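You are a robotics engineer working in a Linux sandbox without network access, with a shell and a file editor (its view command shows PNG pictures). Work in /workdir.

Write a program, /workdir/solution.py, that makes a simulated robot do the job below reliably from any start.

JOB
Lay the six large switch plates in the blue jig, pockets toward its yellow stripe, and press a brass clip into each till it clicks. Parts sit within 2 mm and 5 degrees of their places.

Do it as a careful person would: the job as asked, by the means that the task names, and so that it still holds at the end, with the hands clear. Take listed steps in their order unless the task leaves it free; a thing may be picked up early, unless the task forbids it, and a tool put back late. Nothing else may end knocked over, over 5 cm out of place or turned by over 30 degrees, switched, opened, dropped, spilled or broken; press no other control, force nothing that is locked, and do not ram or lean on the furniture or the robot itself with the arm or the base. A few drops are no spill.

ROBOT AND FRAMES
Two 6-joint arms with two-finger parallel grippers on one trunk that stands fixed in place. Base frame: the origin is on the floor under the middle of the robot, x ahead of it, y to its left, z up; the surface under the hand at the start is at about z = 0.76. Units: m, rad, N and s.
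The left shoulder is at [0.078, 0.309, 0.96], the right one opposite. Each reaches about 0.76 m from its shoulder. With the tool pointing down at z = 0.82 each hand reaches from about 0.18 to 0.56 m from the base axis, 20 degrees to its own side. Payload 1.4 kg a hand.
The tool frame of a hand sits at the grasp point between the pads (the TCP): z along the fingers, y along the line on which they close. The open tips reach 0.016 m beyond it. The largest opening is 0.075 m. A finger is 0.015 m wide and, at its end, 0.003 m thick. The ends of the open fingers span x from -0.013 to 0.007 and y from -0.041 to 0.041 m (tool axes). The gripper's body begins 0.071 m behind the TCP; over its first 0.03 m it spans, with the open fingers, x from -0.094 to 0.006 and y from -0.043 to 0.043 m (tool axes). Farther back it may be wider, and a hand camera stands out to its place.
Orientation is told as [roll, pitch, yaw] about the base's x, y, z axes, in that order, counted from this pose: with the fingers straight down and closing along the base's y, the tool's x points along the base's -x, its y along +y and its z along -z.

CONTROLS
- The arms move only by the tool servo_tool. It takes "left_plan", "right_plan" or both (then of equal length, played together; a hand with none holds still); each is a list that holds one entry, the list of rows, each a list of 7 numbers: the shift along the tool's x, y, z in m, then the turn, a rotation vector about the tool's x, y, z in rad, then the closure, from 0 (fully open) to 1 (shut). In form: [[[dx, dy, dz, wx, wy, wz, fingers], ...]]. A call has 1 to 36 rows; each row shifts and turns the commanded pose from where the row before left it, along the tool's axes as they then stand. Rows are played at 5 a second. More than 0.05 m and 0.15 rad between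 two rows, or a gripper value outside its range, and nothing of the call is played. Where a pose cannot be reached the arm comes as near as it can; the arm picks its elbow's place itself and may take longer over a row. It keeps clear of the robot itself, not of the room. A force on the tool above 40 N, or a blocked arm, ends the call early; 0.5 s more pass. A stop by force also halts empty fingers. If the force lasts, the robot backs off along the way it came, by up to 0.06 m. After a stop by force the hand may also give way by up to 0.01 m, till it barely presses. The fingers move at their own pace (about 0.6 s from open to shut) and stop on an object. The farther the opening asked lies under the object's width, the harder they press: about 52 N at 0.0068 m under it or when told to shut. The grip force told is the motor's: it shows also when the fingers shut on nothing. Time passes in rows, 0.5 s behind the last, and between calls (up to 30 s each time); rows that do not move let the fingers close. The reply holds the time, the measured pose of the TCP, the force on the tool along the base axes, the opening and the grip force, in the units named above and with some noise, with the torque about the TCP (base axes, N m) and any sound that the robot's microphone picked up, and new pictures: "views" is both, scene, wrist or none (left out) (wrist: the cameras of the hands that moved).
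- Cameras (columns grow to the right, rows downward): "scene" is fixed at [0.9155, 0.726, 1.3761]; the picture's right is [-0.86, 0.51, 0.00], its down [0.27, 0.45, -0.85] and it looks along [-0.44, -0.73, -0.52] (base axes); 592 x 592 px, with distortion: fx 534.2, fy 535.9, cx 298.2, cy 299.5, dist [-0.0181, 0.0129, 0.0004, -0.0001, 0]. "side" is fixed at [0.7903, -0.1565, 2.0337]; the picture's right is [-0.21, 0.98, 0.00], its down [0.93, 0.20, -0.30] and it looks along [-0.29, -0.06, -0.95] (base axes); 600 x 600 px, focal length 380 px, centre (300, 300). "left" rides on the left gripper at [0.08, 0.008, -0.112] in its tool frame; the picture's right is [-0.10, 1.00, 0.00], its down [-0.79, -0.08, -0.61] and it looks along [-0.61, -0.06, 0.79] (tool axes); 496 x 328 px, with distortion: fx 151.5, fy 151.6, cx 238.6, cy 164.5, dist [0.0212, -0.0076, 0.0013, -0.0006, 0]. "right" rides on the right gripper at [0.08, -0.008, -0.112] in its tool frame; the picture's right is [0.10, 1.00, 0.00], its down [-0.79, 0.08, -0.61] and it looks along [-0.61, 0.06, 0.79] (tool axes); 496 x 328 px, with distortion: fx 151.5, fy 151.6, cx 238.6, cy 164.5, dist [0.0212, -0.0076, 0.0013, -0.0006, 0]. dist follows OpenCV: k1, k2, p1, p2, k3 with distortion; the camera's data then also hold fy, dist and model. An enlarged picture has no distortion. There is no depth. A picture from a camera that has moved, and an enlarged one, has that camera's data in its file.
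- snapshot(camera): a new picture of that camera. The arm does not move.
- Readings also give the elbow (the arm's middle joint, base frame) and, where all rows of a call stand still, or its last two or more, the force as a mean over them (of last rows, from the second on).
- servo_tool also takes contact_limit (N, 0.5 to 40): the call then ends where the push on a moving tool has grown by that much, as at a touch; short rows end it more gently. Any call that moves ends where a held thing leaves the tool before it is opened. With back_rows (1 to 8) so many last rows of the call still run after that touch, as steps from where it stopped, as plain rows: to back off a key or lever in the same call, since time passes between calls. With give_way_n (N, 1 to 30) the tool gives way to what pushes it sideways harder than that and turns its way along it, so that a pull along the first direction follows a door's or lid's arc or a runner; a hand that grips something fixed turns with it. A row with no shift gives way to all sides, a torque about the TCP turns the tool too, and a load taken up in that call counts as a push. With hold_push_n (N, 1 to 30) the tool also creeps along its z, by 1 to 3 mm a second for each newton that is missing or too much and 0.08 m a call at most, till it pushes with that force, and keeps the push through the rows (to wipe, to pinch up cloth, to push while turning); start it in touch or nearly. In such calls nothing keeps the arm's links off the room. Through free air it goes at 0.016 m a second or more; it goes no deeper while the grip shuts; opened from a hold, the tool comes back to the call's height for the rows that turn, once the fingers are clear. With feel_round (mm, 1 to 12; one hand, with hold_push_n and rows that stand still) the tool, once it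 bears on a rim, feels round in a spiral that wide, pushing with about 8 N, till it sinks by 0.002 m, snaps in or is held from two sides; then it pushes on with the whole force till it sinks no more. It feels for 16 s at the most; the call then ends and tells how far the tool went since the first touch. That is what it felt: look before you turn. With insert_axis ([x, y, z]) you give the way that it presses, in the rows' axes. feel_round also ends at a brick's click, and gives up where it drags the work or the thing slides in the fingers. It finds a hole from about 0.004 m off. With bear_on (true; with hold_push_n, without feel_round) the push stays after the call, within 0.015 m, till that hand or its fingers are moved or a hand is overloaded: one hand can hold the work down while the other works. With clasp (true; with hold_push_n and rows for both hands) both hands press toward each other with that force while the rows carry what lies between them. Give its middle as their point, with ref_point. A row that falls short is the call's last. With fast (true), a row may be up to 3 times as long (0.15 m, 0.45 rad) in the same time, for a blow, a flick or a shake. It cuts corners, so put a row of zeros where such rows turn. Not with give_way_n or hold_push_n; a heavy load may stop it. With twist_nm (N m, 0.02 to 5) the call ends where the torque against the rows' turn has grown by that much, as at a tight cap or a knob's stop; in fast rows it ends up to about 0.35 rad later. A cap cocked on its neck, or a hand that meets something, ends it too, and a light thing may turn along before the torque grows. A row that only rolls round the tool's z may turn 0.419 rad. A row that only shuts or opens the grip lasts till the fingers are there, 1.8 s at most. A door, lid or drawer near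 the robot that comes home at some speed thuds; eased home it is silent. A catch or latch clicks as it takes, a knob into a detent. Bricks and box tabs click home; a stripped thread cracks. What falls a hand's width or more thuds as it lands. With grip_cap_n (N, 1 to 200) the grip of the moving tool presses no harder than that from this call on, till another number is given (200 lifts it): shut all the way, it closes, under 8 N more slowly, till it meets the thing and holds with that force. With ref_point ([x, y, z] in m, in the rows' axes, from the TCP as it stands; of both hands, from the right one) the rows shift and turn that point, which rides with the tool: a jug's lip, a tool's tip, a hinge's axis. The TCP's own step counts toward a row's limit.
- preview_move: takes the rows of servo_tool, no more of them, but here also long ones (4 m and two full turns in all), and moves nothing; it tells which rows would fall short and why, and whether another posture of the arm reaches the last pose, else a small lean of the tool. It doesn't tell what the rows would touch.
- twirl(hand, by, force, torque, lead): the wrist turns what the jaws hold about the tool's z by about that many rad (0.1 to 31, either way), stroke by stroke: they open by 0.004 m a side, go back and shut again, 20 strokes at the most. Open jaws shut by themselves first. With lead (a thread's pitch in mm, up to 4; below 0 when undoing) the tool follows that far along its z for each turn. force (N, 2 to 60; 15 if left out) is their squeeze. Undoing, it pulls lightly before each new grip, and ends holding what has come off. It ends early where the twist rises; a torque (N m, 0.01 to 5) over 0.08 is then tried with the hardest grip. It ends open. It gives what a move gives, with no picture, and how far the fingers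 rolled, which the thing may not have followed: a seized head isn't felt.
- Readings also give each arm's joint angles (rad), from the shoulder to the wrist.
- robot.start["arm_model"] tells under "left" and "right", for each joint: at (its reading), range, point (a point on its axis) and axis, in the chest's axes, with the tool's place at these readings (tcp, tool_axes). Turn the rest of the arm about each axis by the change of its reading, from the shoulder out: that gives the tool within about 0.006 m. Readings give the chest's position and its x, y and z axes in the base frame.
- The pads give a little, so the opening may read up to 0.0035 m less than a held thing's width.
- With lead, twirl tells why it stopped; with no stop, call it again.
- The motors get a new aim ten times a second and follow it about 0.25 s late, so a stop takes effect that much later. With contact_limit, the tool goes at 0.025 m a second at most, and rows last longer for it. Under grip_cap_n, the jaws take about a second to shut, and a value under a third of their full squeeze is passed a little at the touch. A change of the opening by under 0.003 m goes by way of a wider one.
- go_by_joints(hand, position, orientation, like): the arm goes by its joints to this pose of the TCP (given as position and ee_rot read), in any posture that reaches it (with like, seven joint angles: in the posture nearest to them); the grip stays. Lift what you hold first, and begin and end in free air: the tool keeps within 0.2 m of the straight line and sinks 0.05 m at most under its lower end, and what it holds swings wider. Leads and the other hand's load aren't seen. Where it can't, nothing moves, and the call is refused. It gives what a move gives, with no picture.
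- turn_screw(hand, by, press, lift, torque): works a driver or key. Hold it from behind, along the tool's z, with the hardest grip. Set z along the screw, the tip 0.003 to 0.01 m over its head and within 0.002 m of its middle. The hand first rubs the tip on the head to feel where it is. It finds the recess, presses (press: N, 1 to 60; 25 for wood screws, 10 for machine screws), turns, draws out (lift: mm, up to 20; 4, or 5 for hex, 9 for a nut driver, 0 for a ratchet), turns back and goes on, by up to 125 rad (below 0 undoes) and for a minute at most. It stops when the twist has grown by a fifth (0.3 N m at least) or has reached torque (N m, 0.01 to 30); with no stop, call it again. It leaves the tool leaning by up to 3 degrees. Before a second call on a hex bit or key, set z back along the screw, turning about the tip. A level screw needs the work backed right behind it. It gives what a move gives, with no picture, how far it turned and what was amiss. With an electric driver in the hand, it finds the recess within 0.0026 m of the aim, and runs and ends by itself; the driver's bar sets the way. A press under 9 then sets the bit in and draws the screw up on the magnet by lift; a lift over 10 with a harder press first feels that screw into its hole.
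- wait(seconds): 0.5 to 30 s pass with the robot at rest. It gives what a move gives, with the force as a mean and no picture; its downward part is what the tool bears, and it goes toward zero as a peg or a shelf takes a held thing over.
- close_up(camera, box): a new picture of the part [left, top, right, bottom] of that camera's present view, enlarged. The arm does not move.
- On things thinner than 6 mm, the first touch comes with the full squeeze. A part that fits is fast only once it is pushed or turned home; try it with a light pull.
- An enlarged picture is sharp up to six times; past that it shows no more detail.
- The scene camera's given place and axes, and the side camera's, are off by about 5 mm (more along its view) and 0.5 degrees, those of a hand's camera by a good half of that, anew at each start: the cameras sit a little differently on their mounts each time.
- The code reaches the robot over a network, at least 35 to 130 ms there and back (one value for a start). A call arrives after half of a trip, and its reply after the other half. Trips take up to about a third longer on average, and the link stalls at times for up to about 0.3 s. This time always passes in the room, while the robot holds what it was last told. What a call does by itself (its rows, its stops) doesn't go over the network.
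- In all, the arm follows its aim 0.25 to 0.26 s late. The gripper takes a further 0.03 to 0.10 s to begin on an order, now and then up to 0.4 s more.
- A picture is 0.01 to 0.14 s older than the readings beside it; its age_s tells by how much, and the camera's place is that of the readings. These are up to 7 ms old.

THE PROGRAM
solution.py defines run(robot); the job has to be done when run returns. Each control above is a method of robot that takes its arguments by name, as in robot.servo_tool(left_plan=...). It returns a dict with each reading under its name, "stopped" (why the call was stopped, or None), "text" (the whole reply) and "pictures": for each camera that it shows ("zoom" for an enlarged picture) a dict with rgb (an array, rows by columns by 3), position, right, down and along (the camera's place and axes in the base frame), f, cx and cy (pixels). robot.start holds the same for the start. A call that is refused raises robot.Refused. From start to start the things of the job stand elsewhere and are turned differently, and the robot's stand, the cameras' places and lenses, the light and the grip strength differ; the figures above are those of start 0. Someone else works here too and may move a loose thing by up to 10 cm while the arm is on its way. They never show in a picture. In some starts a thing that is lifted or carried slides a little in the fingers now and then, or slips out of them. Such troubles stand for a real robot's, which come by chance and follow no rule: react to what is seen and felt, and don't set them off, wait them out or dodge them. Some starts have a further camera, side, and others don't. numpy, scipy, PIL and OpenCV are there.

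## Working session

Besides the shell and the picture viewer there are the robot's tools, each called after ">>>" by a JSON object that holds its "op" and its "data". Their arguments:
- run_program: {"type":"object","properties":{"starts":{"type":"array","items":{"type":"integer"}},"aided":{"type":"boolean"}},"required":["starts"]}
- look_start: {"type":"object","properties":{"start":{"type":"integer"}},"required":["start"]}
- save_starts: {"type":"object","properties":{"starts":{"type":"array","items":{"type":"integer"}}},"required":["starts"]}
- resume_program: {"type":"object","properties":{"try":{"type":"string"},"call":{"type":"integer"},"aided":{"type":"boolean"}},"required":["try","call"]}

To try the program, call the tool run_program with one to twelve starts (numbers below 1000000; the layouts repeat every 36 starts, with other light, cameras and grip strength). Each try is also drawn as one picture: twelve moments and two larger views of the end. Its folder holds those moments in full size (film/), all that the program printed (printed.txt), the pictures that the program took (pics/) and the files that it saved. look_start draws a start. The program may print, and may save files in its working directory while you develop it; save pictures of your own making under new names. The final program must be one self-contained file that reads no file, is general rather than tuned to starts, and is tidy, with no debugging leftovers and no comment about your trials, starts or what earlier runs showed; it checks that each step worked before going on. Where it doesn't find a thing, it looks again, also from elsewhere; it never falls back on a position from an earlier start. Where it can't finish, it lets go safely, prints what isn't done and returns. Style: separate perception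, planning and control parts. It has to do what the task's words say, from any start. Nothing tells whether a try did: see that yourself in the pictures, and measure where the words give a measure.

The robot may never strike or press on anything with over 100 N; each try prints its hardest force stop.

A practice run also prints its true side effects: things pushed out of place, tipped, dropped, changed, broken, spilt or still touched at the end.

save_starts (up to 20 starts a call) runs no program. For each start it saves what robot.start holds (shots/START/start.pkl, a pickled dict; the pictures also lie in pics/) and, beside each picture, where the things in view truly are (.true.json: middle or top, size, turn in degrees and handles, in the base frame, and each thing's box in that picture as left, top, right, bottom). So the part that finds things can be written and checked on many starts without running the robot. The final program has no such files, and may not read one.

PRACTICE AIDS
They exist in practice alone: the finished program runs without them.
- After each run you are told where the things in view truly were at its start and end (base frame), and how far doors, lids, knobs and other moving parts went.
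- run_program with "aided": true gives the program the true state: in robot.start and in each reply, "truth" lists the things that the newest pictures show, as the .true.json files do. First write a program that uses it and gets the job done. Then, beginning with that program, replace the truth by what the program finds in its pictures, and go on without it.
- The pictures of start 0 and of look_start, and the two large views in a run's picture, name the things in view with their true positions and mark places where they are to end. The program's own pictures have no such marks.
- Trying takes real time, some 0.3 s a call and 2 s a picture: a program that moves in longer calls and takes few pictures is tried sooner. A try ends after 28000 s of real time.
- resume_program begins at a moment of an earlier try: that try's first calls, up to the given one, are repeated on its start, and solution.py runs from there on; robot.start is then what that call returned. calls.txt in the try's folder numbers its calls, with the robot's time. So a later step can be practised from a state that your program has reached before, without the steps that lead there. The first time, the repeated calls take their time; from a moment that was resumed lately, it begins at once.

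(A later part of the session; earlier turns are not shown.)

>>> {"op": "run_program", "data": {"starts": [14,25,30], "aided": true}}

```text
start 14: the program ran to its end; ended at 53 s after 25 calls; force stops 0; side effects: none; picture: runs/011_start14/film.png
truly, at the start (base frame, m): large switch plate middle [0.506, -0.2, 0.765], turned 73.0 degrees; large switch plate middle [0.441, -0.377, 0.765], turned 11.0 degrees; large switch plate middle [0.556, -0.44, 0.765], turned -144.0 degrees; large switch plate middle [0.511, -0.514, 0.765], turned 127.0 degrees; large switch plate middle [0.504, -0.286, 0.765], turned 166.0 degrees; large switch plate middle [0.616, -0.53, 0.765], turned -117.0 degrees; brass contact clip middle [0.504, 0.107, 0.766], turned -36.0 degrees; brass contact clip middle [0.351, 0.275, 0.766], turned 140.0 degrees; brass contact clip middle [0.53, 0.149, 0.766], turned -72.0 degrees; brass contact clip middle [0.482, -0.124, 0.766], turned -34.0 degrees; brass contact clip middle [0.454, -0.047, 0.766], turned 99.0 degrees; brass contact clip middle [0.575, 0.277, 0.766], turned 144.0 degrees; contact clip middle [0.51, -0.058, 0.765], turned 129.0 degrees; contact clip middle [0.527, -0.06, 0.765], turned 106.0 degrees; contact clip middle [0.516, -0.046, 0.765], turned 108.0 degrees; contact clip middle [0.513, -0.03, 0.765], turned -134.0 degrees
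truly, at the end (base frame, m): large switch plate middle [0.506, -0.2, 0.765], turned 73.0 degrees; large switch plate middle [0.441, -0.377, 0.765], turned 11.0 degrees; large switch plate middle [0.556, -0.44, 0.765], turned -144.0 degrees; large switch plate middle [0.511, -0.514, 0.765], turned 127.0 degrees; large switch plate middle [0.504, -0.286, 0.765], turned 166.0 degrees; large switch plate middle [0.616, -0.53, 0.765], turned -117.0 degrees; brass contact clip middle [0.504, 0.107, 0.766], turned -36.0 degrees; brass contact clip middle [0.351, 0.275, 0.766], turned 140.0 degrees; brass contact clip middle [0.53, 0.149, 0.766], turned -72.0 degrees; brass contact clip middle [0.482, -0.124, 0.766], turned -34.0 degrees; brass contact clip middle [0.454, -0.047, 0.766], turned 99.0 degrees; brass contact clip middle [0.575, 0.277, 0.766], turned 144.0 degrees; contact clip middle [0.527, -0.06, 0.765], turned 106.0 degrees; contact clip middle [0.51, -0.058, 0.765], turned 129.0 degrees; contact clip middle [0.549, -0.056, 0.765], turned -90.0 degrees; contact clip middle [0.536, -0.052, 0.765], turned 109.0 degrees
[4.6, 2.2, 2.0, 1.7, 0.6, 1.2, 0.8, 1.4, 0.7, 1.3]
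plate q 0 tilt 0.00 ahead 0.000 [ 0.506 -0.2  ]
Traceback (most recent call last):
  File "solution.py", line 1108, in run
    try: body(Proxy(robot))
         ~~~~^^^^^^^^^^^^^^
  File "solution.py", line 1131, in body
    if abs(wrapped(yaw_of(found) - yaw_of(part.pose))) > 2: found = found @ make_pose(rotation=rot_z(np.pi))
                   ~~~~~~^^^^^^^
  File "solution.py", line 78, in yaw_of
    return np.arctan2(pose[1, 0], pose[0, 0])
                      ~~~~^^^^^^
TypeError: 'NoneType' object is not subscriptable

t 53 calls 25 cpu 5

start 25: the program ran to its end; ended at 54 s after 25 calls; force stops 0; side effects: none; picture: runs/011_start25/film.png
truly, at the start (base frame, m): large switch plate middle [0.455, -0.238, 0.765], turned -139.0 degrees; large switch plate middle [0.43, -0.322, 0.765], turned 26.0 degrees; large switch plate middle [0.466, -0.519, 0.765], turned 147.0 degrees; large switch plate middle [0.55, -0.233, 0.765], turned 18.0 degrees; large switch plate middle [0.512, -0.39, 0.765], turned 17.0 degrees; large switch plate middle [0.626, -0.467, 0.765], turned 6.0 degrees; brass contact clip middle [0.503, -0.107, 0.766], turned 67.0 degrees; brass contact clip middle [0.389, 0.202, 0.766], turned -75.0 degrees; brass contact clip middle [0.456, 0.075, 0.766], turned -169.0 degrees; brass contact clip middle [0.585, -0.161, 0.766], turned 147.0 degrees; brass contact clip middle [0.539, -0.145, 0.766], turned 152.0 degrees; brass contact clip middle [0.521, 0.258, 0.766], turned -83.0 degrees; contact clip middle [0.51, -0.008, 0.765], turned 129.0 degrees; contact clip middle [0.513, 0.02, 0.765], turned -134.0 degrees; contact clip middle [0.516, 0.004, 0.765], turned 108.0 degrees; contact clip middle [0.522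, 0.036, 0.765], turned -161.0 degrees
truly, at the end (base frame, m): large switch plate middle [0.455, -0.238, 0.765], turned -139.0 degrees; large switch plate middle [0.43, -0.322, 0.765], turned 26.0 degrees; large switch plate middle [0.466, -0.519, 0.765], turned 147.0 degrees; large switch plate middle [0.55, -0.233, 0.765], turned 18.0 degrees; large switch plate middle [0.512, -0.39, 0.765], turned 17.0 degrees; large switch plate middle [0.626, -0.467, 0.765], turned 6.0 degrees; brass contact clip middle [0.503, -0.107, 0.766], turned 67.0 degrees; brass contact clip middle [0.389, 0.202, 0.766], turned -75.0 degrees; brass contact clip middle [0.456, 0.075, 0.766], turned -169.0 degrees; brass contact clip middle [0.585, -0.161, 0.766], turned 147.0 degrees; brass contact clip middle [0.539, -0.145, 0.766], turned 152.0 degrees; brass contact clip middle [0.521, 0.258, 0.766], turned -83.0 degrees; assembled switch plate middle [0.624, -0.308, 0.762], turned 84.0 degrees; fitted contact clip middle [0.625, -0.302, 0.763], turned 84.0 degrees; assembled switch plate middle [0.63, -0.27, 0.762], turned 85.0 degrees; fitted contact clip middle [0.631, -0.264, 0.763], turned 85.0 degrees
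[1.8, 1.2, 1.1, 1.0, 4.3, 1.6, 1.3, 1.0, 0.8, 0.6]
plate q 0 tilt 0.00 ahead 0.000 [ 0.43  -0.322]
Traceback (most recent call last):
  File "solution.py", line 1108, in run
    try: body(Proxy(robot))
         ~~~~^^^^^^^^^^^^^^
  File "solution.py", line 1131, in body
    if abs(wrapped(yaw_of(found) - yaw_of(part.pose))) > 2: found = found @ make_pose(rotation=rot_z(np.pi))
                   ~~~~~~^^^^^^^
  File "solution.py", line 78, in yaw_of
    return np.arctan2(pose[1, 0], pose[0, 0])
                      ~~~~^^^^^^
TypeError: 'NoneType' object is not subscriptable

t 54 calls 25 cpu 6

start 30: the program ran to its end; ended at 49 s after 25 calls; force stops 0; side effects: none; picture: runs/011_start30/film.png
truly, at the start (base frame, m): large switch plate middle [0.54, -0.363, 0.765], turned 28.0 degrees; large switch plate middle [0.441, -0.26, 0.765], turned 10.0 degrees; large switch plate middle [0.489, -0.487, 0.765], turned -80.0 degrees; large switch plate middle [0.561, -0.144, 0.765], turned -134.0 degrees; large switch plate middle [0.686, -0.393, 0.765], turned 35.0 degrees; large switch plate middle [0.462, -0.122, 0.765], turned 70.0 degrees; brass contact clip middle [0.278, 0.179, 0.766], turned 58.0 degrees; brass contact clip middle [0.261, 0.047, 0.766], turned -152.0 degrees; brass contact clip middle [0.622, 0.318, 0.766], turned -11.0 degrees; brass contact clip middle [0.525, 0.127, 0.766], turned -75.0 degrees; brass contact clip middle [0.564, 0.212, 0.766], turned -177.0 degrees; brass contact clip middle [0.522, 0.231, 0.766], turned 127.0 degrees; steel clip dish middle [0.53, 0.025, 0.765], turned 94.0 degrees; assembled switch plate middle [0.639, -0.233, 0.762], turned 85.0 degrees; assembled switch plate middle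 [0.63, -0.27, 0.762], turned 85.0 degrees; moulded switch plate middle [0.653, -0.106, 0.762], turned -63.0 degrees
truly, at the end (base frame, m): large switch plate middle [0.54, -0.363, 0.765], turned 28.0 degrees; large switch plate middle [0.441, -0.26, 0.765], turned 10.0 degrees; large switch plate middle [0.489, -0.487, 0.765], turned -80.0 degrees; large switch plate middle [0.561, -0.144, 0.765], turned -134.0 degrees; large switch plate middle [0.686, -0.393, 0.765], turned 35.0 degrees; large switch plate middle [0.462, -0.122, 0.765], turned 70.0 degrees; brass contact clip middle [0.278, 0.179, 0.766], turned 58.0 degrees; brass contact clip middle [0.261, 0.047, 0.766], turned -152.0 degrees; brass contact clip middle [0.622, 0.318, 0.766], turned -11.0 degrees; brass contact clip middle [0.525, 0.127, 0.766], turned -75.0 degrees; brass contact clip middle [0.564, 0.212, 0.766], turned -177.0 degrees; brass contact clip middle [0.522, 0.231, 0.766], turned 127.0 degrees; assembled switch plate middle [0.63, -0.27, 0.762], turned 85.0 degrees; assembled switch plate middle [0.625, -0.308, 0.762], turned 84.0 degrees; assembled switch plate middle [0.639, -0.233, 0.762], turned 85.0 degrees; assembled switch plate middle [0.647, -0.272, 0.762], turned 85.0 degrees
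[2.2, 1.5, 1.7, 1.4, 0.6, 4.1, 2.1, 1.1, 1.1, 0.9, 0.8]
plate q 0 tilt 0.00 ahead 0.000 [ 0.441 -0.26 ]
Traceback (most recent call last):
  File "solution.py", line 1108, in run
    try: body(Proxy(robot))
         ~~~~^^^^^^^^^^^^^^
  File "solution.py", line 1131, in body
    if abs(wrapped(yaw_of(found) - yaw_of(part.pose))) > 2: found = found @ make_pose(rotation=rot_z(np.pi))
                   ~~~~~~^^^^^^^
  File "solution.py", line 78, in yaw_of
    return np.arctan2(pose[1, 0], pose[0, 0])
                      ~~~~^^^^^^
TypeError: 'NoneType' object is not subscriptable

t 49 calls 25 cpu 6
```

```bash
cd /workdir && wc -l src/*.py && cat src/a_head.py
```

```text
  194 src/a_head.py
  441 src/b_see.py
  140 src/c_plan.py
  147 src/d_ctl.py
  156 src/e_job.py
   22 src/x1.py
   71 src/x2.py
   35 src/z_debug.py
 1206 total
"""Lay six switch plates in the blue jig and click a brass clip into each.

The file has five parts: geometry and the arm model, perception, planning,
control of one arm, and the job itself.  Poses are 4 x 4 matrices in the base
frame.  A part's frame has its origin in the middle of its foot and x along its
length (on a plate: toward the pocket).  The jig's frame has its origin in the
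middle of its top face and x toward the stripe.
"""
import itertools
from dataclasses import dataclass, field

import cv2
import numpy as np
from scipy import fft
from scipy.optimize import least_squares
from scipy.spatial.transform import Rotation

MM = 1e-3
DEG = np.pi / 180
TABLE_Z = 0.76


class Setback(Exception):
    """A step did not work; the job looks again and carries on."""


# ======================================================================
# Geometry and the arm model
# ======================================================================

def rot_x(angle):
    c, s = np.cos(angle), np.sin(angle)
    return np.array([[1, 0, 0], [0, c, -s], [0, s, c]])


def rot_y(angle):
    c, s = np.cos(angle), np.sin(angle)
    return np.array([[c, 0, s], [0, 1, 0], [-s, 0, c]])


def rot_z(angle):
    c, s = np.cos(angle), np.sin(angle)
    return np.array([[c, -s, 0], [s, c, 0], [0, 0, 1]])


def make_pose(position=(0, 0, 0), rotation=np.eye(3)):
    pose = np.eye(4)
    pose[:3, :3], pose[:3, 3] = rotation, position
    return pose


def inverse(pose):
    return make_pose(-pose[:3, :3].T @ pose[:3, 3], pose[:3, :3].T)


def carry(pose, points):
    """Points given in the frame `pose`, expressed in its parent frame."""
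    return np.asarray(points, float) @ pose[:3, :3].T + pose[:3, 3]


def nudged(pose, step):
    """The pose after a shift and a turn (six numbers) along its own axes."""
    step = np.asarray(step, float)
    return pose @ make_pose(step[:3], Rotation.from_rotvec(step[3:]).as_matrix())


def step_between(a, b):
    """The six numbers that nudge pose a into pose b."""
    change = inverse(a) @ b
    return np.r_[change[:3, 3], Rotation.from_matrix(change[:3, :3]).as_rotvec()]


def raised(pose, height):
    return make_pose((0, 0, height)) @ pose


def yaw_of(pose):
    return np.arctan2(pose[1, 0], pose[0, 0])


def lean_of(pose):
    return np.arccos(np.clip(pose[2, 2], -1, 1))


def wrapped(angle, period=2 * np.pi):
    return (angle + period / 2) % period - period / 2


def distance(a, b):
    """Horizontal distance between two poses."""
    return np.hypot(*(a[:2, 3] - b[:2, 3]))


def box_corners(half_x, half_y, bottom, top):
    return np.array(list(itertools.product((-half_x, half_x), (-half_y, half_y), (bottom, top))))


POINTING_DOWN = np.diag([-1.0, 1.0, -1.0])
TIP_Z = 16 * MM
TIP_FRONT, TIP_BACK = 7 * MM, -4.5 * MM
FULL_OPENING = 75 * MM

# Sections of a finger along the tool's z: (z, thickness, x of its back edge).
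FINGER_SECTIONS = np.array([(16, 3, -4.5), (8, 4, -13), (-12, 7, -30), (-48, 24, -65), (-72, 26, -90)]) * MM


def hand_rotation(yaw, tilt=0.0, roll=0.0):
    """Tool axes for a hand that faces `yaw` and whose fingers lean forward by `tilt`."""
    return rot_z(yaw) @ rot_y(-tilt) @ rot_x(roll) @ POINTING_DOWN


class ArmModel:
    """Kinematics of one arm.

    The joints are base, shoulder, elbow, wrist pitch, wrist roll and spin; at
    zero the upper arm is upright and the tool points down.  `nominal` is the
    pose that the motors report, `actual` the one that calibration expects.
    """

    RADIAL, UPPER, FORE, WRIST = 0.02, 0.264, np.array([0.245, 0, 0.06]), 0.074
    TOOL = np.array([-0.044, 0, -0.1663])
    LOWER_LIMITS = np.array([-2.0, -1.0, -1.13, -2.6, -1.4, -1.98])
    UPPER_LIMITS = np.array([2.0, 1.95, 1.2, -0.07, 1.4, 1.98])

    # Errors: joint offsets, camera mount, sag per unit of load, backlash, and the base's place.
    TYPICAL = np.r_[np.zeros(12), 0, 0.012, 0.005, 0.17, 0.16, 0,
                    -0.003, -0.001, -0.0003, -0.0007, -0.002, -0.0013, np.zeros(3)]
    SPREAD = np.r_[0.008, 0.02, 0.02, 0.05, 0.04, 0.04, [3 * MM] * 3, [0.005] * 3,
                   1e-4, 0.004, 0.006, 0.03, 0.05, 1e-4, [0.001] * 6, 10 * MM, 10 * MM, 5 * MM]

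    def __init__(self, side, mount):
        self.side = side
        self.base = np.array([0.06, 0.3 * side, 0.96])
        self.stated_mount = mount
        self.errors = self.TYPICAL.copy()

    @property
    def mount(self):
        """The camera's pose in the tool frame."""
        return nudged(self.stated_mount, self.errors[6:12])

    def nominal(self, q):
        turn = rot_z(q[0])
        place = self.base + turn @ (self.RADIAL, 0, 0)
        for angle, link in zip(q[1:4], ((0, 0, self.UPPER), self.FORE, (0, 0, -self.WRIST))):
            turn = turn @ rot_y(angle)
            place = place + turn @ link
        turn = turn @ rot_x(q[4]) @ rot_z(q[5])
        return make_pose(place + turn @ self.TOOL, turn @ POINTING_DOWN)

    def solve(self, pose):
        """Joints with this nominal pose; beyond reach, those of the stretched arm."""
        turn = pose[:3, :3] @ POINTING_DOWN
        wrist = pose[:3, 3] - turn @ self.TOOL - self.base
        base = np.arctan2(wrist[1], wrist[0])
        hand = rot_z(-base) @ turn
        pitch = np.arctan2(hand[0, 2], hand[2, 2])
        out = np.hypot(wrist[0], wrist[1]) - self.RADIAL + self.WRIST * np.sin(pitch)
        up = wrist[2] + self.WRIST * np.cos(pitch)
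        a, b = self.UPPER, np.linalg.norm(self.FORE)
        bend = np.arccos(np.clip((out ** 2 + up ** 2 - a ** 2 - b ** 2) / (2 * a * b), -1, 1))
        shoulder = np.arctan2(out, up) - np.arctan2(b * np.sin(bend), a + b * np.cos(bend))
        elbow = bend - np.arctan2(self.FORE[0], self.FORE[2])
        return np.array([base, shoulder, elbow, pitch - shoulder - elbow,
                         -np.arcsin(hand[1, 2]), np.arctan2(hand[1, 0], hand[1, 1])])

    def loads(self, q):
        """Rough gravity torque on each joint, in kg m."""
        pitch = rot_y(q[1] + q[2] + q[3])
        hand = pitch @ rot_x(q[4]) @ rot_z(q[5]) @ (-0.005, 0, -0.05)
        wrist = hand[0] - self.WRIST * pitch[0, 2]
        fore = 2 * (rot_y(q[1] + q[2]) @ self.FORE)[0] + wrist
        return np.array([0, 3 * self.UPPER * np.sin(q[1]) + fore, fore, wrist, -hand[1] * pitch[2, 2], 0])

    def deviation(self, q, play):
        return self.errors[:6] + self.errors[12:18] * self.loads(q) + self.errors[18:24] * play

    def actual(self, q, play=0.0):
        """`play` tells for each joint which way it moved last, from -1 to 1."""
        return make_pose(self.errors[24:]) @ self.nominal(q + self.deviation(q, play))

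    def motors(self, pose, play=0.0):
        """Motor angles that put the tool at this actual pose."""
        true = self.solve(make_pose(-self.errors[24:]) @ pose)
        return true - self.deviation(true - self.deviation(true, play), play)

    def slack(self, pose):
        """How far (rad) the tightest joint is inside its limits; below 0 if out of reach."""
        q = self.motors(pose)
        room = np.minimum(q - self.LOWER_LIMITS, self.UPPER_LIMITS - q)
        return min(room.min(), q[2] + self.errors[2] - self.LOWER_LIMITS[2])

    def bearing(self, point):
        return np.arctan2(point[1] - self.base[1], point[0] - self.base[0])
```

```bash
cd /workdir && cat src/b_see.py
```

```text
# ======================================================================
# Perception
# ======================================================================

def line_edges(start, end, pieces, trim, normal=(0, 0, 1), facing=0.0):
    """Pieces of an edge, given in mm, that shows where its face is turned to the camera.

    Each piece is a row of start, end, the face's normal and the least facing.
    """
    start, end = np.array(start, float), np.array(end, float)
    along = (end - start) / np.linalg.norm(end - start)
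    stops = np.linspace(start + along * trim, end - along * trim, pieces + 1) * MM
    return [np.r_[a, b, normal, facing] for a, b in zip(stops, stops[1:])]


def rectangle_edges(x0, x1, half_y, z, pieces, trim, walls=0, facing=0.0, y=0.0):
    """Edges of a level rectangle; `walls` is 1 or -1 where they border outer or inner walls."""
    corners = [(x1, y - half_y, z), (x1, y + half_y, z), (x0, y + half_y, z), (x0, y - half_y, z)]
    outward = np.array([(1, 0, 0), (0, 1, 0), (-1, 0, 0), (0, -1, 0)])
    edges = []
    for i in range(4):
        normal = walls * outward[i] if walls else (0, 0, 1)
        edges += line_edges(corners[i], corners[(i + 1) % 4], pieces[1 - i % 2], trim, normal, facing)
    return edges


@dataclass(eq=False)
class Kind:
    """A kind of part: its size, the turn that maps it on itself, and its edges."""
    name: str
    size: np.ndarray
    period: float
    seat_depth: float
    edges: np.ndarray

    @property
    def corners(self):
        return box_corners(self.size[0] / 2, self.size[1] / 2, 0, self.size[2])


def plate_edges():
    return np.array(rectangle_edges(-28, 28, 12.5, 10, (8, 4), 2)
                    + rectangle_edges(-27.5, 27.5, 12.3, 0, (8, 4), 2, walls=1, facing=0.15)
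                    + rectangle_edges(-1.4, 20.7, 7.1, 10, (5, 4), 1))


def clip_edges():
    edges = rectangle_edges(5, 10.5, 6.5, 12, (2, 4), 0.6) + rectangle_edges(-10.5, -5, 6.5, 12, (2, 4), 0.6)
    edges += rectangle_edges(-10.5, 10.5, 6.5, 0, (6, 4), 1, walls=1, facing=0.1)
    for sx, sy in itertools.product((-1, 1), repeat=2):
        for normal in ((sx, 0, 0), (0, sy, 0)):
            edges += line_edges((sx * 10.5, sy * 6.5, 0), (sx * 10.5, sy * 6.5, 11), 2, 1, normal, 0.1)
    return np.array(edges)


PLATE = Kind("plate", np.array([56, 25, 10]) * MM, 2 * np.pi, 4 * MM, plate_edges())
CLIP = Kind("clip", np.array([21, 13, 12]) * MM, np.pi, 5 * MM, clip_edges())
CLIP_IN_PLATE = make_pose((9.65 * MM, 0, PLATE.size[2] - CLIP.seat_depth))

SLOTS = range(6)
SLOT_PITCH = 42 * MM
JIG_SIZE = np.array([90, 275.2, 12]) * MM
JIG_CORNERS = box_corners(JIG_SIZE[0] / 2, JIG_SIZE[1] / 2, -JIG_SIZE[2], 0)
JIG_OUTLINE = rectangle_edges(-45, 45, 137.6, 0, (6, 24), 6) + rectangle_edges(31.8, 41.2, 120.5, 0, (1, 24), 1)


def slot_pose(slot):
    """Where a plate sits in the jig's frame."""
    return make_pose((0, (slot - 2.5) * SLOT_PITCH, -PLATE.seat_depth))


def jig_edges(empty_slots):
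    edges = JIG_OUTLINE + rectangle_edges(-45, 45, 137.6, -12, (6, 24), 6, walls=1, facing=0.2)
    for slot in empty_slots:
        y = slot_pose(slot)[1, 3] / MM
        edges += rectangle_edges(-28.5, 28.5, 13.05, 0, (4, 2), 2, walls=-1, facing=0.3, y=y)
    return np.array(edges)


class Picture:
    """An enlarged picture, the pose it was taken from, and what the hand hides in it."""

    def __init__(self, shot, pose):
        self.rgb = np.ascontiguousarray(shot["rgb"])
        self.focal, self.centre = shot["f"], np.array([shot["cx"], shot["cy"]]) - 0.5
        self.pose = pose
        self.soft = cv2.GaussianBlur(np.sqrt(self.rgb.astype(np.float32) / 255), (0, 0), 0.7)
        self.hidden = np.ones(self.rgb.shape[:2], np.uint8)
        self.hidden[2:-2, 2:-2] = 0

    def project(self, points):
        local = carry(inverse(self.pose), points)
        return local[..., :2] / np.maximum(local[..., 2:], 1e-3) * self.focal + self.centre

    def silhouette(self, solids, margin):
        """Mask of some convex solids, each given by its corners, widened by `margin` pixels."""
        mask = np.zeros_like(self.hidden)
        for corners in solids:
            hull = cv2.convexHull(np.round(self.project(corners).clip(-1e4, 1e4)).astype(np.int32))
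            cv2.fillConvexPoly(mask, hull, 1)
            cv2.polylines(mask, [hull], True, 1, 2 * int(margin) + 1)
        return mask

    def hide_hand(self, tool, opening, doubt):
        solids = [box_corners(0.05, 0.08, -0.09, -0.058) + (-0.04, 0, 0)]
        for side in (-1, 1):
            for pair in zip(FINGER_SECTIONS, FINGER_SECTIONS[1:]):
                solids.append([(x, side * (opening / 2 + y), z) for z, thickness, back in pair
                               for x in (TIP_FRONT, back) for y in (0, thickness)])
        self.hidden |= self.silhouette([carry(tool, solid) for solid in solids], 2 + doubt * self.focal / 0.14)

    def sample(self, image, pixels, outside=0):
        pixels = pixels.astype(np.float32)
        return cv2.remap(image, pixels[..., 0], pixels[..., 1], cv2.INTER_LINEAR, borderValue=outside)

    def colours(self):
        """How much each pixel is jig blue, and how much brass or yellow, from 0 to 1."""
        red, green, blue = cv2.split(cv2.GaussianBlur(self.rgb.astype(np.float32), (0, 0), 0.8))
        blueness, yellowness = (blue - red) / (blue + 15), (green - blue) / (red + 15)
        return np.dstack([(blueness - 0.3) / 0.15 + 0.5, (yellowness - 0.25) / 0.1 + 0.5]).clip(0, 1)


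@dataclass
class Fit:
    """A fitted pose, the share of its edges in view, and the share of those that was confirmed."""
    pose: np.ndarray
    score: float
    seen: float


def find_edges(image, hidden, ends, reach):
    """For each projected piece of edge: the nearest clear image edge, its normal and weight."""
    along = ends[:, 1] - ends[:, 0]
    normal = along[:, ::-1] * (1, -1) / (np.linalg.norm(along, axis=1, keepdims=True) + 1e-9)
    radius = int(2 * reach + 2)
    steps = np.arange(-radius - 1, radius + 2)
    stations = ends[:, None, 0] + along[:, None] * ((np.arange(7) + 0.5) / 7)[:, None]
    grid = (stations[:, :, None] + normal[:, None, None] * steps[:, None]).reshape(-1, len(steps), 2)
    grid = grid.astype(np.float32)
    profile = cv2.remap(image, grid[..., 0], grid[..., 1], cv2.INTER_LINEAR, borderMode=cv2.BORDER_REPLICATE)
    profile = profile.reshape(len(ends), 7, len(steps), -1).mean(1)
    covered = cv2.remap(hidden, grid[..., 0], grid[..., 1], cv2.INTER_NEAREST, borderValue=1)
    covered = covered.reshape(len(ends), 7, -1).any(1)[:, 1:-1]
    slope, steps = np.linalg.norm(profile[:, 2:] - profile[:, :-2], axis=2), steps[1:-1]
    peak = np.zeros(slope.shape, bool)
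    peak[:, 1:-1] = (slope[:, 1:-1] >= slope[:, 2:]) & (slope[:, 1:-1] > slope[:, :-2])
    peak &= ~covered
    best = np.argmax(peak * np.sqrt(slope) * np.exp(-0.5 * (steps / reach) ** 2), 1).clip(1, len(steps) - 2)
    rows = np.arange(len(ends))
    before, at, after = (slope[rows, best + i] for i in (-1, 0, 1))
    offset = steps[best] + np.clip(0.5 * (before - after) / (before - 2 * at + after - 1e-9), -0.5, 0.5)
    in_view = ~covered[:, radius]
    weight = np.clip(at / 0.03, 0, 1) ** 2 * peak[rows, best] * in_view
    return ends.mean(1) + normal * offset[:, None], normal, weight, in_view


def fit_edges(picture, edges, start, spread, reaches, prior=None, image=None, covers=()):
    """Align a model's edges with the picture, held to `prior` by six standard deviations."""
    image = picture.soft if image is None else image
    prior = start if prior is None else prior
    hidden = picture.hidden | picture.silhouette(covers, 3)
    view, stiffness, pose = inverse(picture.pose), np.asarray(spread, float) ** -2, start
    for reach in reaches:
        middles = (edges[:, :3] + edges[:, 3:6]) / 2
        sight = carry(inverse(pose), picture.pose[:3, 3]) - middles
        shown = (sight * edges[:, 6:9]).sum(1) > edges[:, 9] * np.linalg.norm(sight, axis=1)
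        if not shown.any():
            return Fit(pose, 0.0, 0.0)
        middles = middles[shown]
        ends = picture.project(carry(pose, edges[shown, :6].reshape(-1, 2, 3)))
        target, normal, weight, in_view = find_edges(image, hidden, ends, reach)
        scale = max(reach / 2.5, 0.5)
        for _ in range(4):
            local = carry(view @ pose, middles)
            miss = ((picture.project(carry(pose, middles)) - target) * normal).sum(1)
            pull = np.c_[normal, -(normal * local[:, :2]).sum(1) / local[:, 2]] * picture.focal / local[:, 2:]
            pull = pull @ (view @ pose)[:3, :3]
            jacobian = np.c_[pull, np.cross(middles, pull)]
            weighted = jacobian.T * weight / (scale ** 2 + miss ** 2) / 4
            pose = nudged(pose, -np.linalg.solve(weighted @ jacobian + np.diag(stiffness),
                                                 weighted @ miss + stiffness * step_between(prior, pose)))
    confirmed = (np.sqrt(weight) * (np.abs(miss) < 1.0)).sum()
    return Fit(pose, confirmed / max(in_view.sum(), 1), in_view.mean())


def edge_field(image, valid, blur):
    """Direction of an image's edges as a doubled angle, near 1 in length where they are clear."""
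    image = cv2.GaussianBlur(image, (0, 0), blur)
    down, across = cv2.Sobel(image, -1, 0, 1) * blur / 8, cv2.Sobel(image, -1, 1, 0) * blur / 8
    dd, da, aa = (down * down).sum(2), (down * across).sum(2), (across * across).sum(2)
    valid = cv2.erode(valid.astype(np.uint8), np.ones((5, 5), np.uint8)) > 0
    noise = max(0.004, 3 * np.sqrt(np.median((dd + aa)[valid]))) if valid.any() else 1.0
    directions = np.dstack([aa - dd, -2 * da]) * (valid / (dd + aa + noise ** 2))[..., None]
    return cv2.GaussianBlur(directions.astype(np.float32), (0, 0), blur)


class Overhead:
    """A square of a level plane as seen in a picture; rows run along x, columns along y."""

    def __init__(self, picture, centre, half, z, cell):
        self.picture, self.cell = picture, cell
        reach = int(half / cell)
        rows, columns = np.mgrid[-reach:reach + 1, -reach:reach + 1] * cell
        self.points = np.dstack([rows + centre[0], columns + centre[1], np.full(rows.shape, z)])
        self.pixels = picture.project(self.points)
        self.valid = picture.sample(picture.hidden.astype(np.float32), self.pixels, 1) < 0.01

    def warp(self, image):
        return self.picture.sample(image, self.pixels)

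    def peaks(self, score, spacing, count):
        """The cells where a score is highest, at least `spacing` apart, with that score."""
        score = score.astype(np.float32)
        for _ in range(count):
            row, column = map(int, np.unravel_index(score.argmax(), score.shape))
            yield (row, column), score[row, column]
            cv2.circle(score, (column, row), int(spacing / self.cell), -1.0, -1)

    def search(self, features, stencil, yaws, spacing, count):
        """The best matches of a stencil, each as score and pose."""
        size, half = len(features), len(stencil(0, self.cell)) // 2
        padded = (fft.next_fast_len(size + 2 * half, True),) * 2
        spectrum = fft.rfft2(features.astype(np.float32), padded, axes=(0, 1))
        scores = []
        for yaw in yaws:
            template = fft.rfft2(stencil(yaw, self.cell)[::-1, ::-1].astype(np.float32), padded, axes=(0, 1))
            scores.append(fft.irfft2((spectrum * template).sum(2), padded)[half:half + size, half:half + size])
        scores = np.array(scores)
        return [(score, make_pose(self.points[cell], rot_z(yaws[scores[:, cell[0], cell[1]].argmax()])))
                for cell, score in self.peaks(scores.max(0), spacing, count)]


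def jig_stencil(yaw, cell):
    half = int(0.165 / cell)
    x, y, _ = np.moveaxis(np.dstack([*(np.mgrid[-half:half + 1, -half:half + 1] * cell),
                                     np.zeros((2 * half + 1,) * 2)]) @ rot_z(yaw), 2, 0)
    body = (abs(x) < JIG_SIZE[0] / 2) & (abs(y) < JIG_SIZE[1] / 2)
    stripe = (abs(x - 0.0365) < 0.008) & (abs(y) < 0.12)
    around = (abs(x) < JIG_SIZE[0] / 2 + 0.02) & (abs(y) < JIG_SIZE[1] / 2 + 0.02) & ~body
    return np.dstack([(body & ~stripe) * 1.0 - around, 3.0 * stripe]) / body.sum()


def outline_stencil(kind):
    """Stencil of the edges on a part's top face."""
    top = kind.edges[kind.edges[:, 8] == 1]

    def stencil(yaw, cell):
        half = int(np.hypot(*kind.size[:2]) / 2 / cell) + 2
        starts, ends = top[:, :3] @ rot_z(yaw).T, top[:, 3:6] @ rot_z(yaw).T
        doubled = 2 * np.arctan2(*(ends - starts)[:, 1::-1].T)
        template = np.zeros((2 * half + 1, 2 * half + 1, 2))
        for share in (np.arange(6) + 0.5) / 6:
            cells = np.round((starts + share * (ends - starts))[:, :2] / cell).astype(int) + half
            np.add.at(template, tuple(cells.T), np.c_[np.cos(doubled), np.sin(doubled)])
        return template / (6 * len(top))
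    return stencil


def fit_jig(picture, guess, empty_slots=SLOTS, covers=(), rough=False):
    spread = np.r_[[0.03] * 3, [0.1] * 3]
    if rough:
        masks = cv2.GaussianBlur(picture.colours(), (0, 0), 1.5)
        guess = fit_edges(picture, np.array(JIG_OUTLINE), guess, spread, (20, 14, 10, 7, 5, 3), image=masks).pose
    return fit_edges(picture, jig_edges(empty_slots), guess, spread, (5, 3, 2, 1.5, 1.2), covers=covers)


def find_jig(picture):
    """The jig, found by its colours anywhere before the robot, or None."""
    z = TABLE_Z + JIG_SIZE[2]
    overhead = Overhead(picture, (0.45, 0), 0.4, z, 4 * MM)
    features = overhead.warp(picture.colours()) * overhead.valid[..., None]
    (score, guess), = overhead.search(features, jig_stencil, np.arange(0, 360, 4) * DEG, 0, 1)
    if score < 0.4:
        return None
    fit = fit_jig(picture, guess, rough=True)
    return fit if fit.score > 0.7 and fit.seen > 0.5 else None


def likeness(picture, kind, pose):
    """How well the colours at this pose suit the part, from 0 to 1."""
    if kind is PLATE:
        frame = [(x, y, 10) for x in range(-24, 25, 4) for y in (-10.2, 10.2)]
        bars = [(x, y, 10) for x in (-25.2, -5.5, 24.3) for y in range(-8, 9, 4)]
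        pixels = picture.project(carry(pose, np.array(frame + bars) * MM))[None]
        face = picture.sample(picture.soft, pixels)[picture.sample(picture.hidden, pixels, 1) == 0]
        if len(face) < 12:
            return 0.0
        low, high = np.percentile(face.mean(1), (10, 90))
        tint = np.ptp(np.median(face, 0)) / high
        return float(np.clip(2 - (high - low) / high / 0.1, 0, 1) * np.clip(2 - tint / 0.15, 0, 1))
    corners = [carry(pose, kind.corners)]
    scale = picture.focal * MM / np.linalg.norm(pose[:3, 3] - picture.pose[:3, 3])
    inside, near, far = (picture.silhouette(corners, margin * scale) > 0 for margin in (0, 2, 6))
    brass, shown = picture.colours()[..., 1], picture.hidden == 0
    if (inside & shown).sum() < 0.3 * inside.sum() + 1:
        return 0.0
    contrast = brass[inside & shown].mean() - brass[far & ~near & shown].sum() / (far & ~near).sum()
    return float(np.clip(contrast / 0.4, 0, 1))


# Standard deviations of a part's pose where it lies on a known level face.
LYING = np.array([5 * MM, 5 * MM, 1.5 * MM, 0.008, 0.008, 0.15])


def fit_part(picture, kind, guess, spread=LYING, slack=1.5 * MM, prior=None, covers=()):
    """Refine the pose of a part that is within about `slack` of the guess."""
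    reach = slack * picture.focal / np.linalg.norm(guess[:3, 3] - picture.pose[:3, 3])
    reaches = np.geomspace(max(reach, 2), 1.3, 5)
    fit = fit_edges(picture, kind.edges, guess, spread, reaches, prior, covers=covers)
    fit.score *= likeness(picture, kind, fit.pose)
    return fit


def around(pose, *choices):
    """All poses got by nudging one with up to six lists of steps, one list for each axis."""
    steps = np.array(list(itertools.product(*choices, *[[0.0]] * (6 - len(choices)))))
    changes = np.tile(np.eye(4), (len(steps), 1, 1))
    changes[:, :3, :3], changes[:, :3, 3] = Rotation.from_rotvec(steps[:, 3:]).as_matrix(), steps[:, :3]
    return pose @ changes


def fit_best(picture, kind, guesses, spread=LYING, count=3, covers=()):
    """Fit a part from those few of many guessed poses whose edges suit the picture best."""
    scale = picture.focal * MM / np.linalg.norm(guesses[0, :3, 3] - picture.pose[:3, 3])
    directions = edge_field(picture.soft, picture.hidden == 0, max(0.8, 0.45 * scale))
    turns, places = guesses[:, :3, :3], guesses[:, None, :3, 3]
    starts, ends, normals = (np.einsum("nij,ej->nei", turns, kind.edges[:, i:i + 3]) for i in (0, 3, 6))
    sight = picture.pose[:3, 3] - places - starts
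    shown = (sight * normals).sum(2) > kind.edges[:, 9] * np.linalg.norm(sight, axis=2)
    starts, ends = picture.project(starts + places), picture.project(ends + places)
    doubled = 2 * np.arctan2(*np.moveaxis(ends - starts, 2, 0))
    found = picture.sample(directions, (starts + ends) / 2)
    agreement = (found[..., 0] * np.cos(doubled) + found[..., 1] * np.sin(doubled)) * shown
    scores = agreement.sum(1) / np.sqrt(shown.sum(1) + 10)
    fits, corners = [], np.einsum("nij,ej->nei", turns, kind.corners) + places
    for _ in range(count):
        best = scores.argmax()
        fits.append(fit_part(picture, kind, guesses[best], spread, 1 * MM, covers=covers))
        scores[np.abs(corners - corners[best]).max((1, 2)) < 3 * MM] = -np.inf
    return max(fits, key=lambda fit: fit.score)


def plate_candidates(picture, centre, half, floor):
    overhead = Overhead(picture, centre, half + 0.03, floor + PLATE.size[2], 1 * MM)
    edges = edge_field(overhead.warp(picture.soft), overhead.valid, 0.8)
    calm = np.clip(1.6 - 2 * cv2.blur(np.linalg.norm(edges, axis=2), (25, 25)), 0, 1)
    steps = np.arange(-3, 4) * 1.2 * MM
    for score, pose in overhead.search(edges * calm[..., None], outline_stencil(PLATE), np.arange(0, 360, 5) * DEG, 0.012, 8):
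        if score > 0.15:
            yield around(raised(pose, -PLATE.size[2]), steps, steps, [0], [0], [0], (-0.05, 0, 0.05, np.pi))


def clip_candidates(picture, centre, half, floor):
    overhead = Overhead(picture, centre, half + 0.02, floor + CLIP.size[2] / 2, 1 * MM)
    brass = overhead.warp(picture.colours()[..., 1])
    blobs = cv2.GaussianBlur(brass, (0, 0), 6) - cv2.GaussianBlur(brass, (0, 0), 16)
    steps = np.arange(-5, 6) * MM
    for cell, score in overhead.peaks(blobs, 0.012, 8):
        if score > 0.2:
            start = make_pose((*overhead.points[cell][:2], floor))
            yield around(start, steps, steps, [0], [0], [0], np.arange(0, 180, 10) * DEG)


def find_parts(picture, kind, centre, half, floor=TABLE_Z):
    """Upright parts of a kind within about `half` of a place, the surest first."""
    candidates = plate_candidates if kind is PLATE else clip_candidates
    fits = [fit_best(picture, kind, guesses, count=2) for guesses in candidates(picture, centre, half, floor)]
    found = []
    for fit in sorted(fits, key=lambda fit: -fit.score):
        if fit.score > 0.68 and fit.seen > 0.8 and all(distance(fit.pose, f.pose) > kind.size[1] for f in found):
            found.append(fit)
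    return found


def find_fingertips(picture, jig):
    """Pixels of the two fingertips against the jig, left one first, or None."""
    face = [(x, y, 0) for x in (-0.04, 0.027) for y in (-0.12, 0.12)]
    backdrop = picture.silhouette([carry(jig, face)], 0)
    fingers = cv2.morphologyEx((picture.colours()[..., 0] < 0.5) * backdrop, cv2.MORPH_OPEN, np.ones((3, 3)))
    count, labels, stats, _ = cv2.connectedComponentsWithStats(fingers)
    if count < 3:
        return None
    tips = []
    for label in 1 + np.argsort(stats[1:, cv2.CC_STAT_AREA])[-2:]:
        top = stats[label, cv2.CC_STAT_TOP]
        column = np.nonzero(labels[top:top + 4] == label)[1].mean()
        if top < 4 or not backdrop[top - 4, int(column)]:
            return None
        tips.append((column, top - 0.5))
    return np.array(sorted(tips))


def fingertip_points(opening):
    """The points of the tool that `find_fingertips` sees."""
    return np.array([(TIP_FRONT, side * (opening / 2 + 1.6 * MM), TIP_Z) for side in (-1, 1)])


class Calibration:
    """Fits both arm models and the jig's place to views of the jig and of the fingertips."""

    def __init__(self, models):
        self.models = models
        self.jig_views = {model: [] for model in models}
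        self.tip_views = {model: [] for model in models}
        self.jig = None

    def add_jig(self, model, q, play, picture, pose):
        self.jig_views[model].append((q, play, inverse(picture.pose) @ pose))
        if self.jig is None:
            self.jig = make_pose((*pose[:2, 3], TABLE_Z + JIG_SIZE[2]), rot_z(yaw_of(pose)))

    def add_tips(self, model, opening, picture, pixels):
        self.tip_views[model].append((opening, (pixels - picture.centre) / picture.focal))

    def misses(self, model, jig):
        """How far the model misses each of its views, in standard deviations."""
        mount, misses = model.mount, []
        for q, play, seen in self.jig_views[model]:
            miss = step_between(jig, model.actual(q, play) @ mount @ seen)
            misses.append(miss / (0.4 * MM, 0.4 * MM, 0.5 * MM, 0.002, 0.004, 0.0015))
        for opening, rays in self.tip_views[model]:
            local = carry(inverse(mount), fingertip_points(opening))
            misses.append((local[:, :2] / local[:, 2:] - rays).ravel() / 0.001)
        return misses

    def solve(self, models):
        count = len(ArmModel.TYPICAL)
        start = self.jig

        def residuals(x):
            self.jig = nudged(start, (x[0] * 0.01, x[1] * 0.01, 0, 0, 0, x[2] * 0.02))
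            terms = [x[3:]]
            for model, errors in zip(models, x[3:].reshape(-1, count)):
                model.errors = ArmModel.TYPICAL + errors * ArmModel.SPREAD
                terms += [miss / (1 + (miss / 3) ** 2) ** 0.25 for miss in self.misses(model, self.jig)]
            return np.concatenate(terms)

        x = np.concatenate([np.zeros(3)] + [(m.errors - ArmModel.TYPICAL) / ArmModel.SPREAD for m in models])
        residuals(least_squares(residuals, x, max_nfev=25, ftol=1e-4).x)
```

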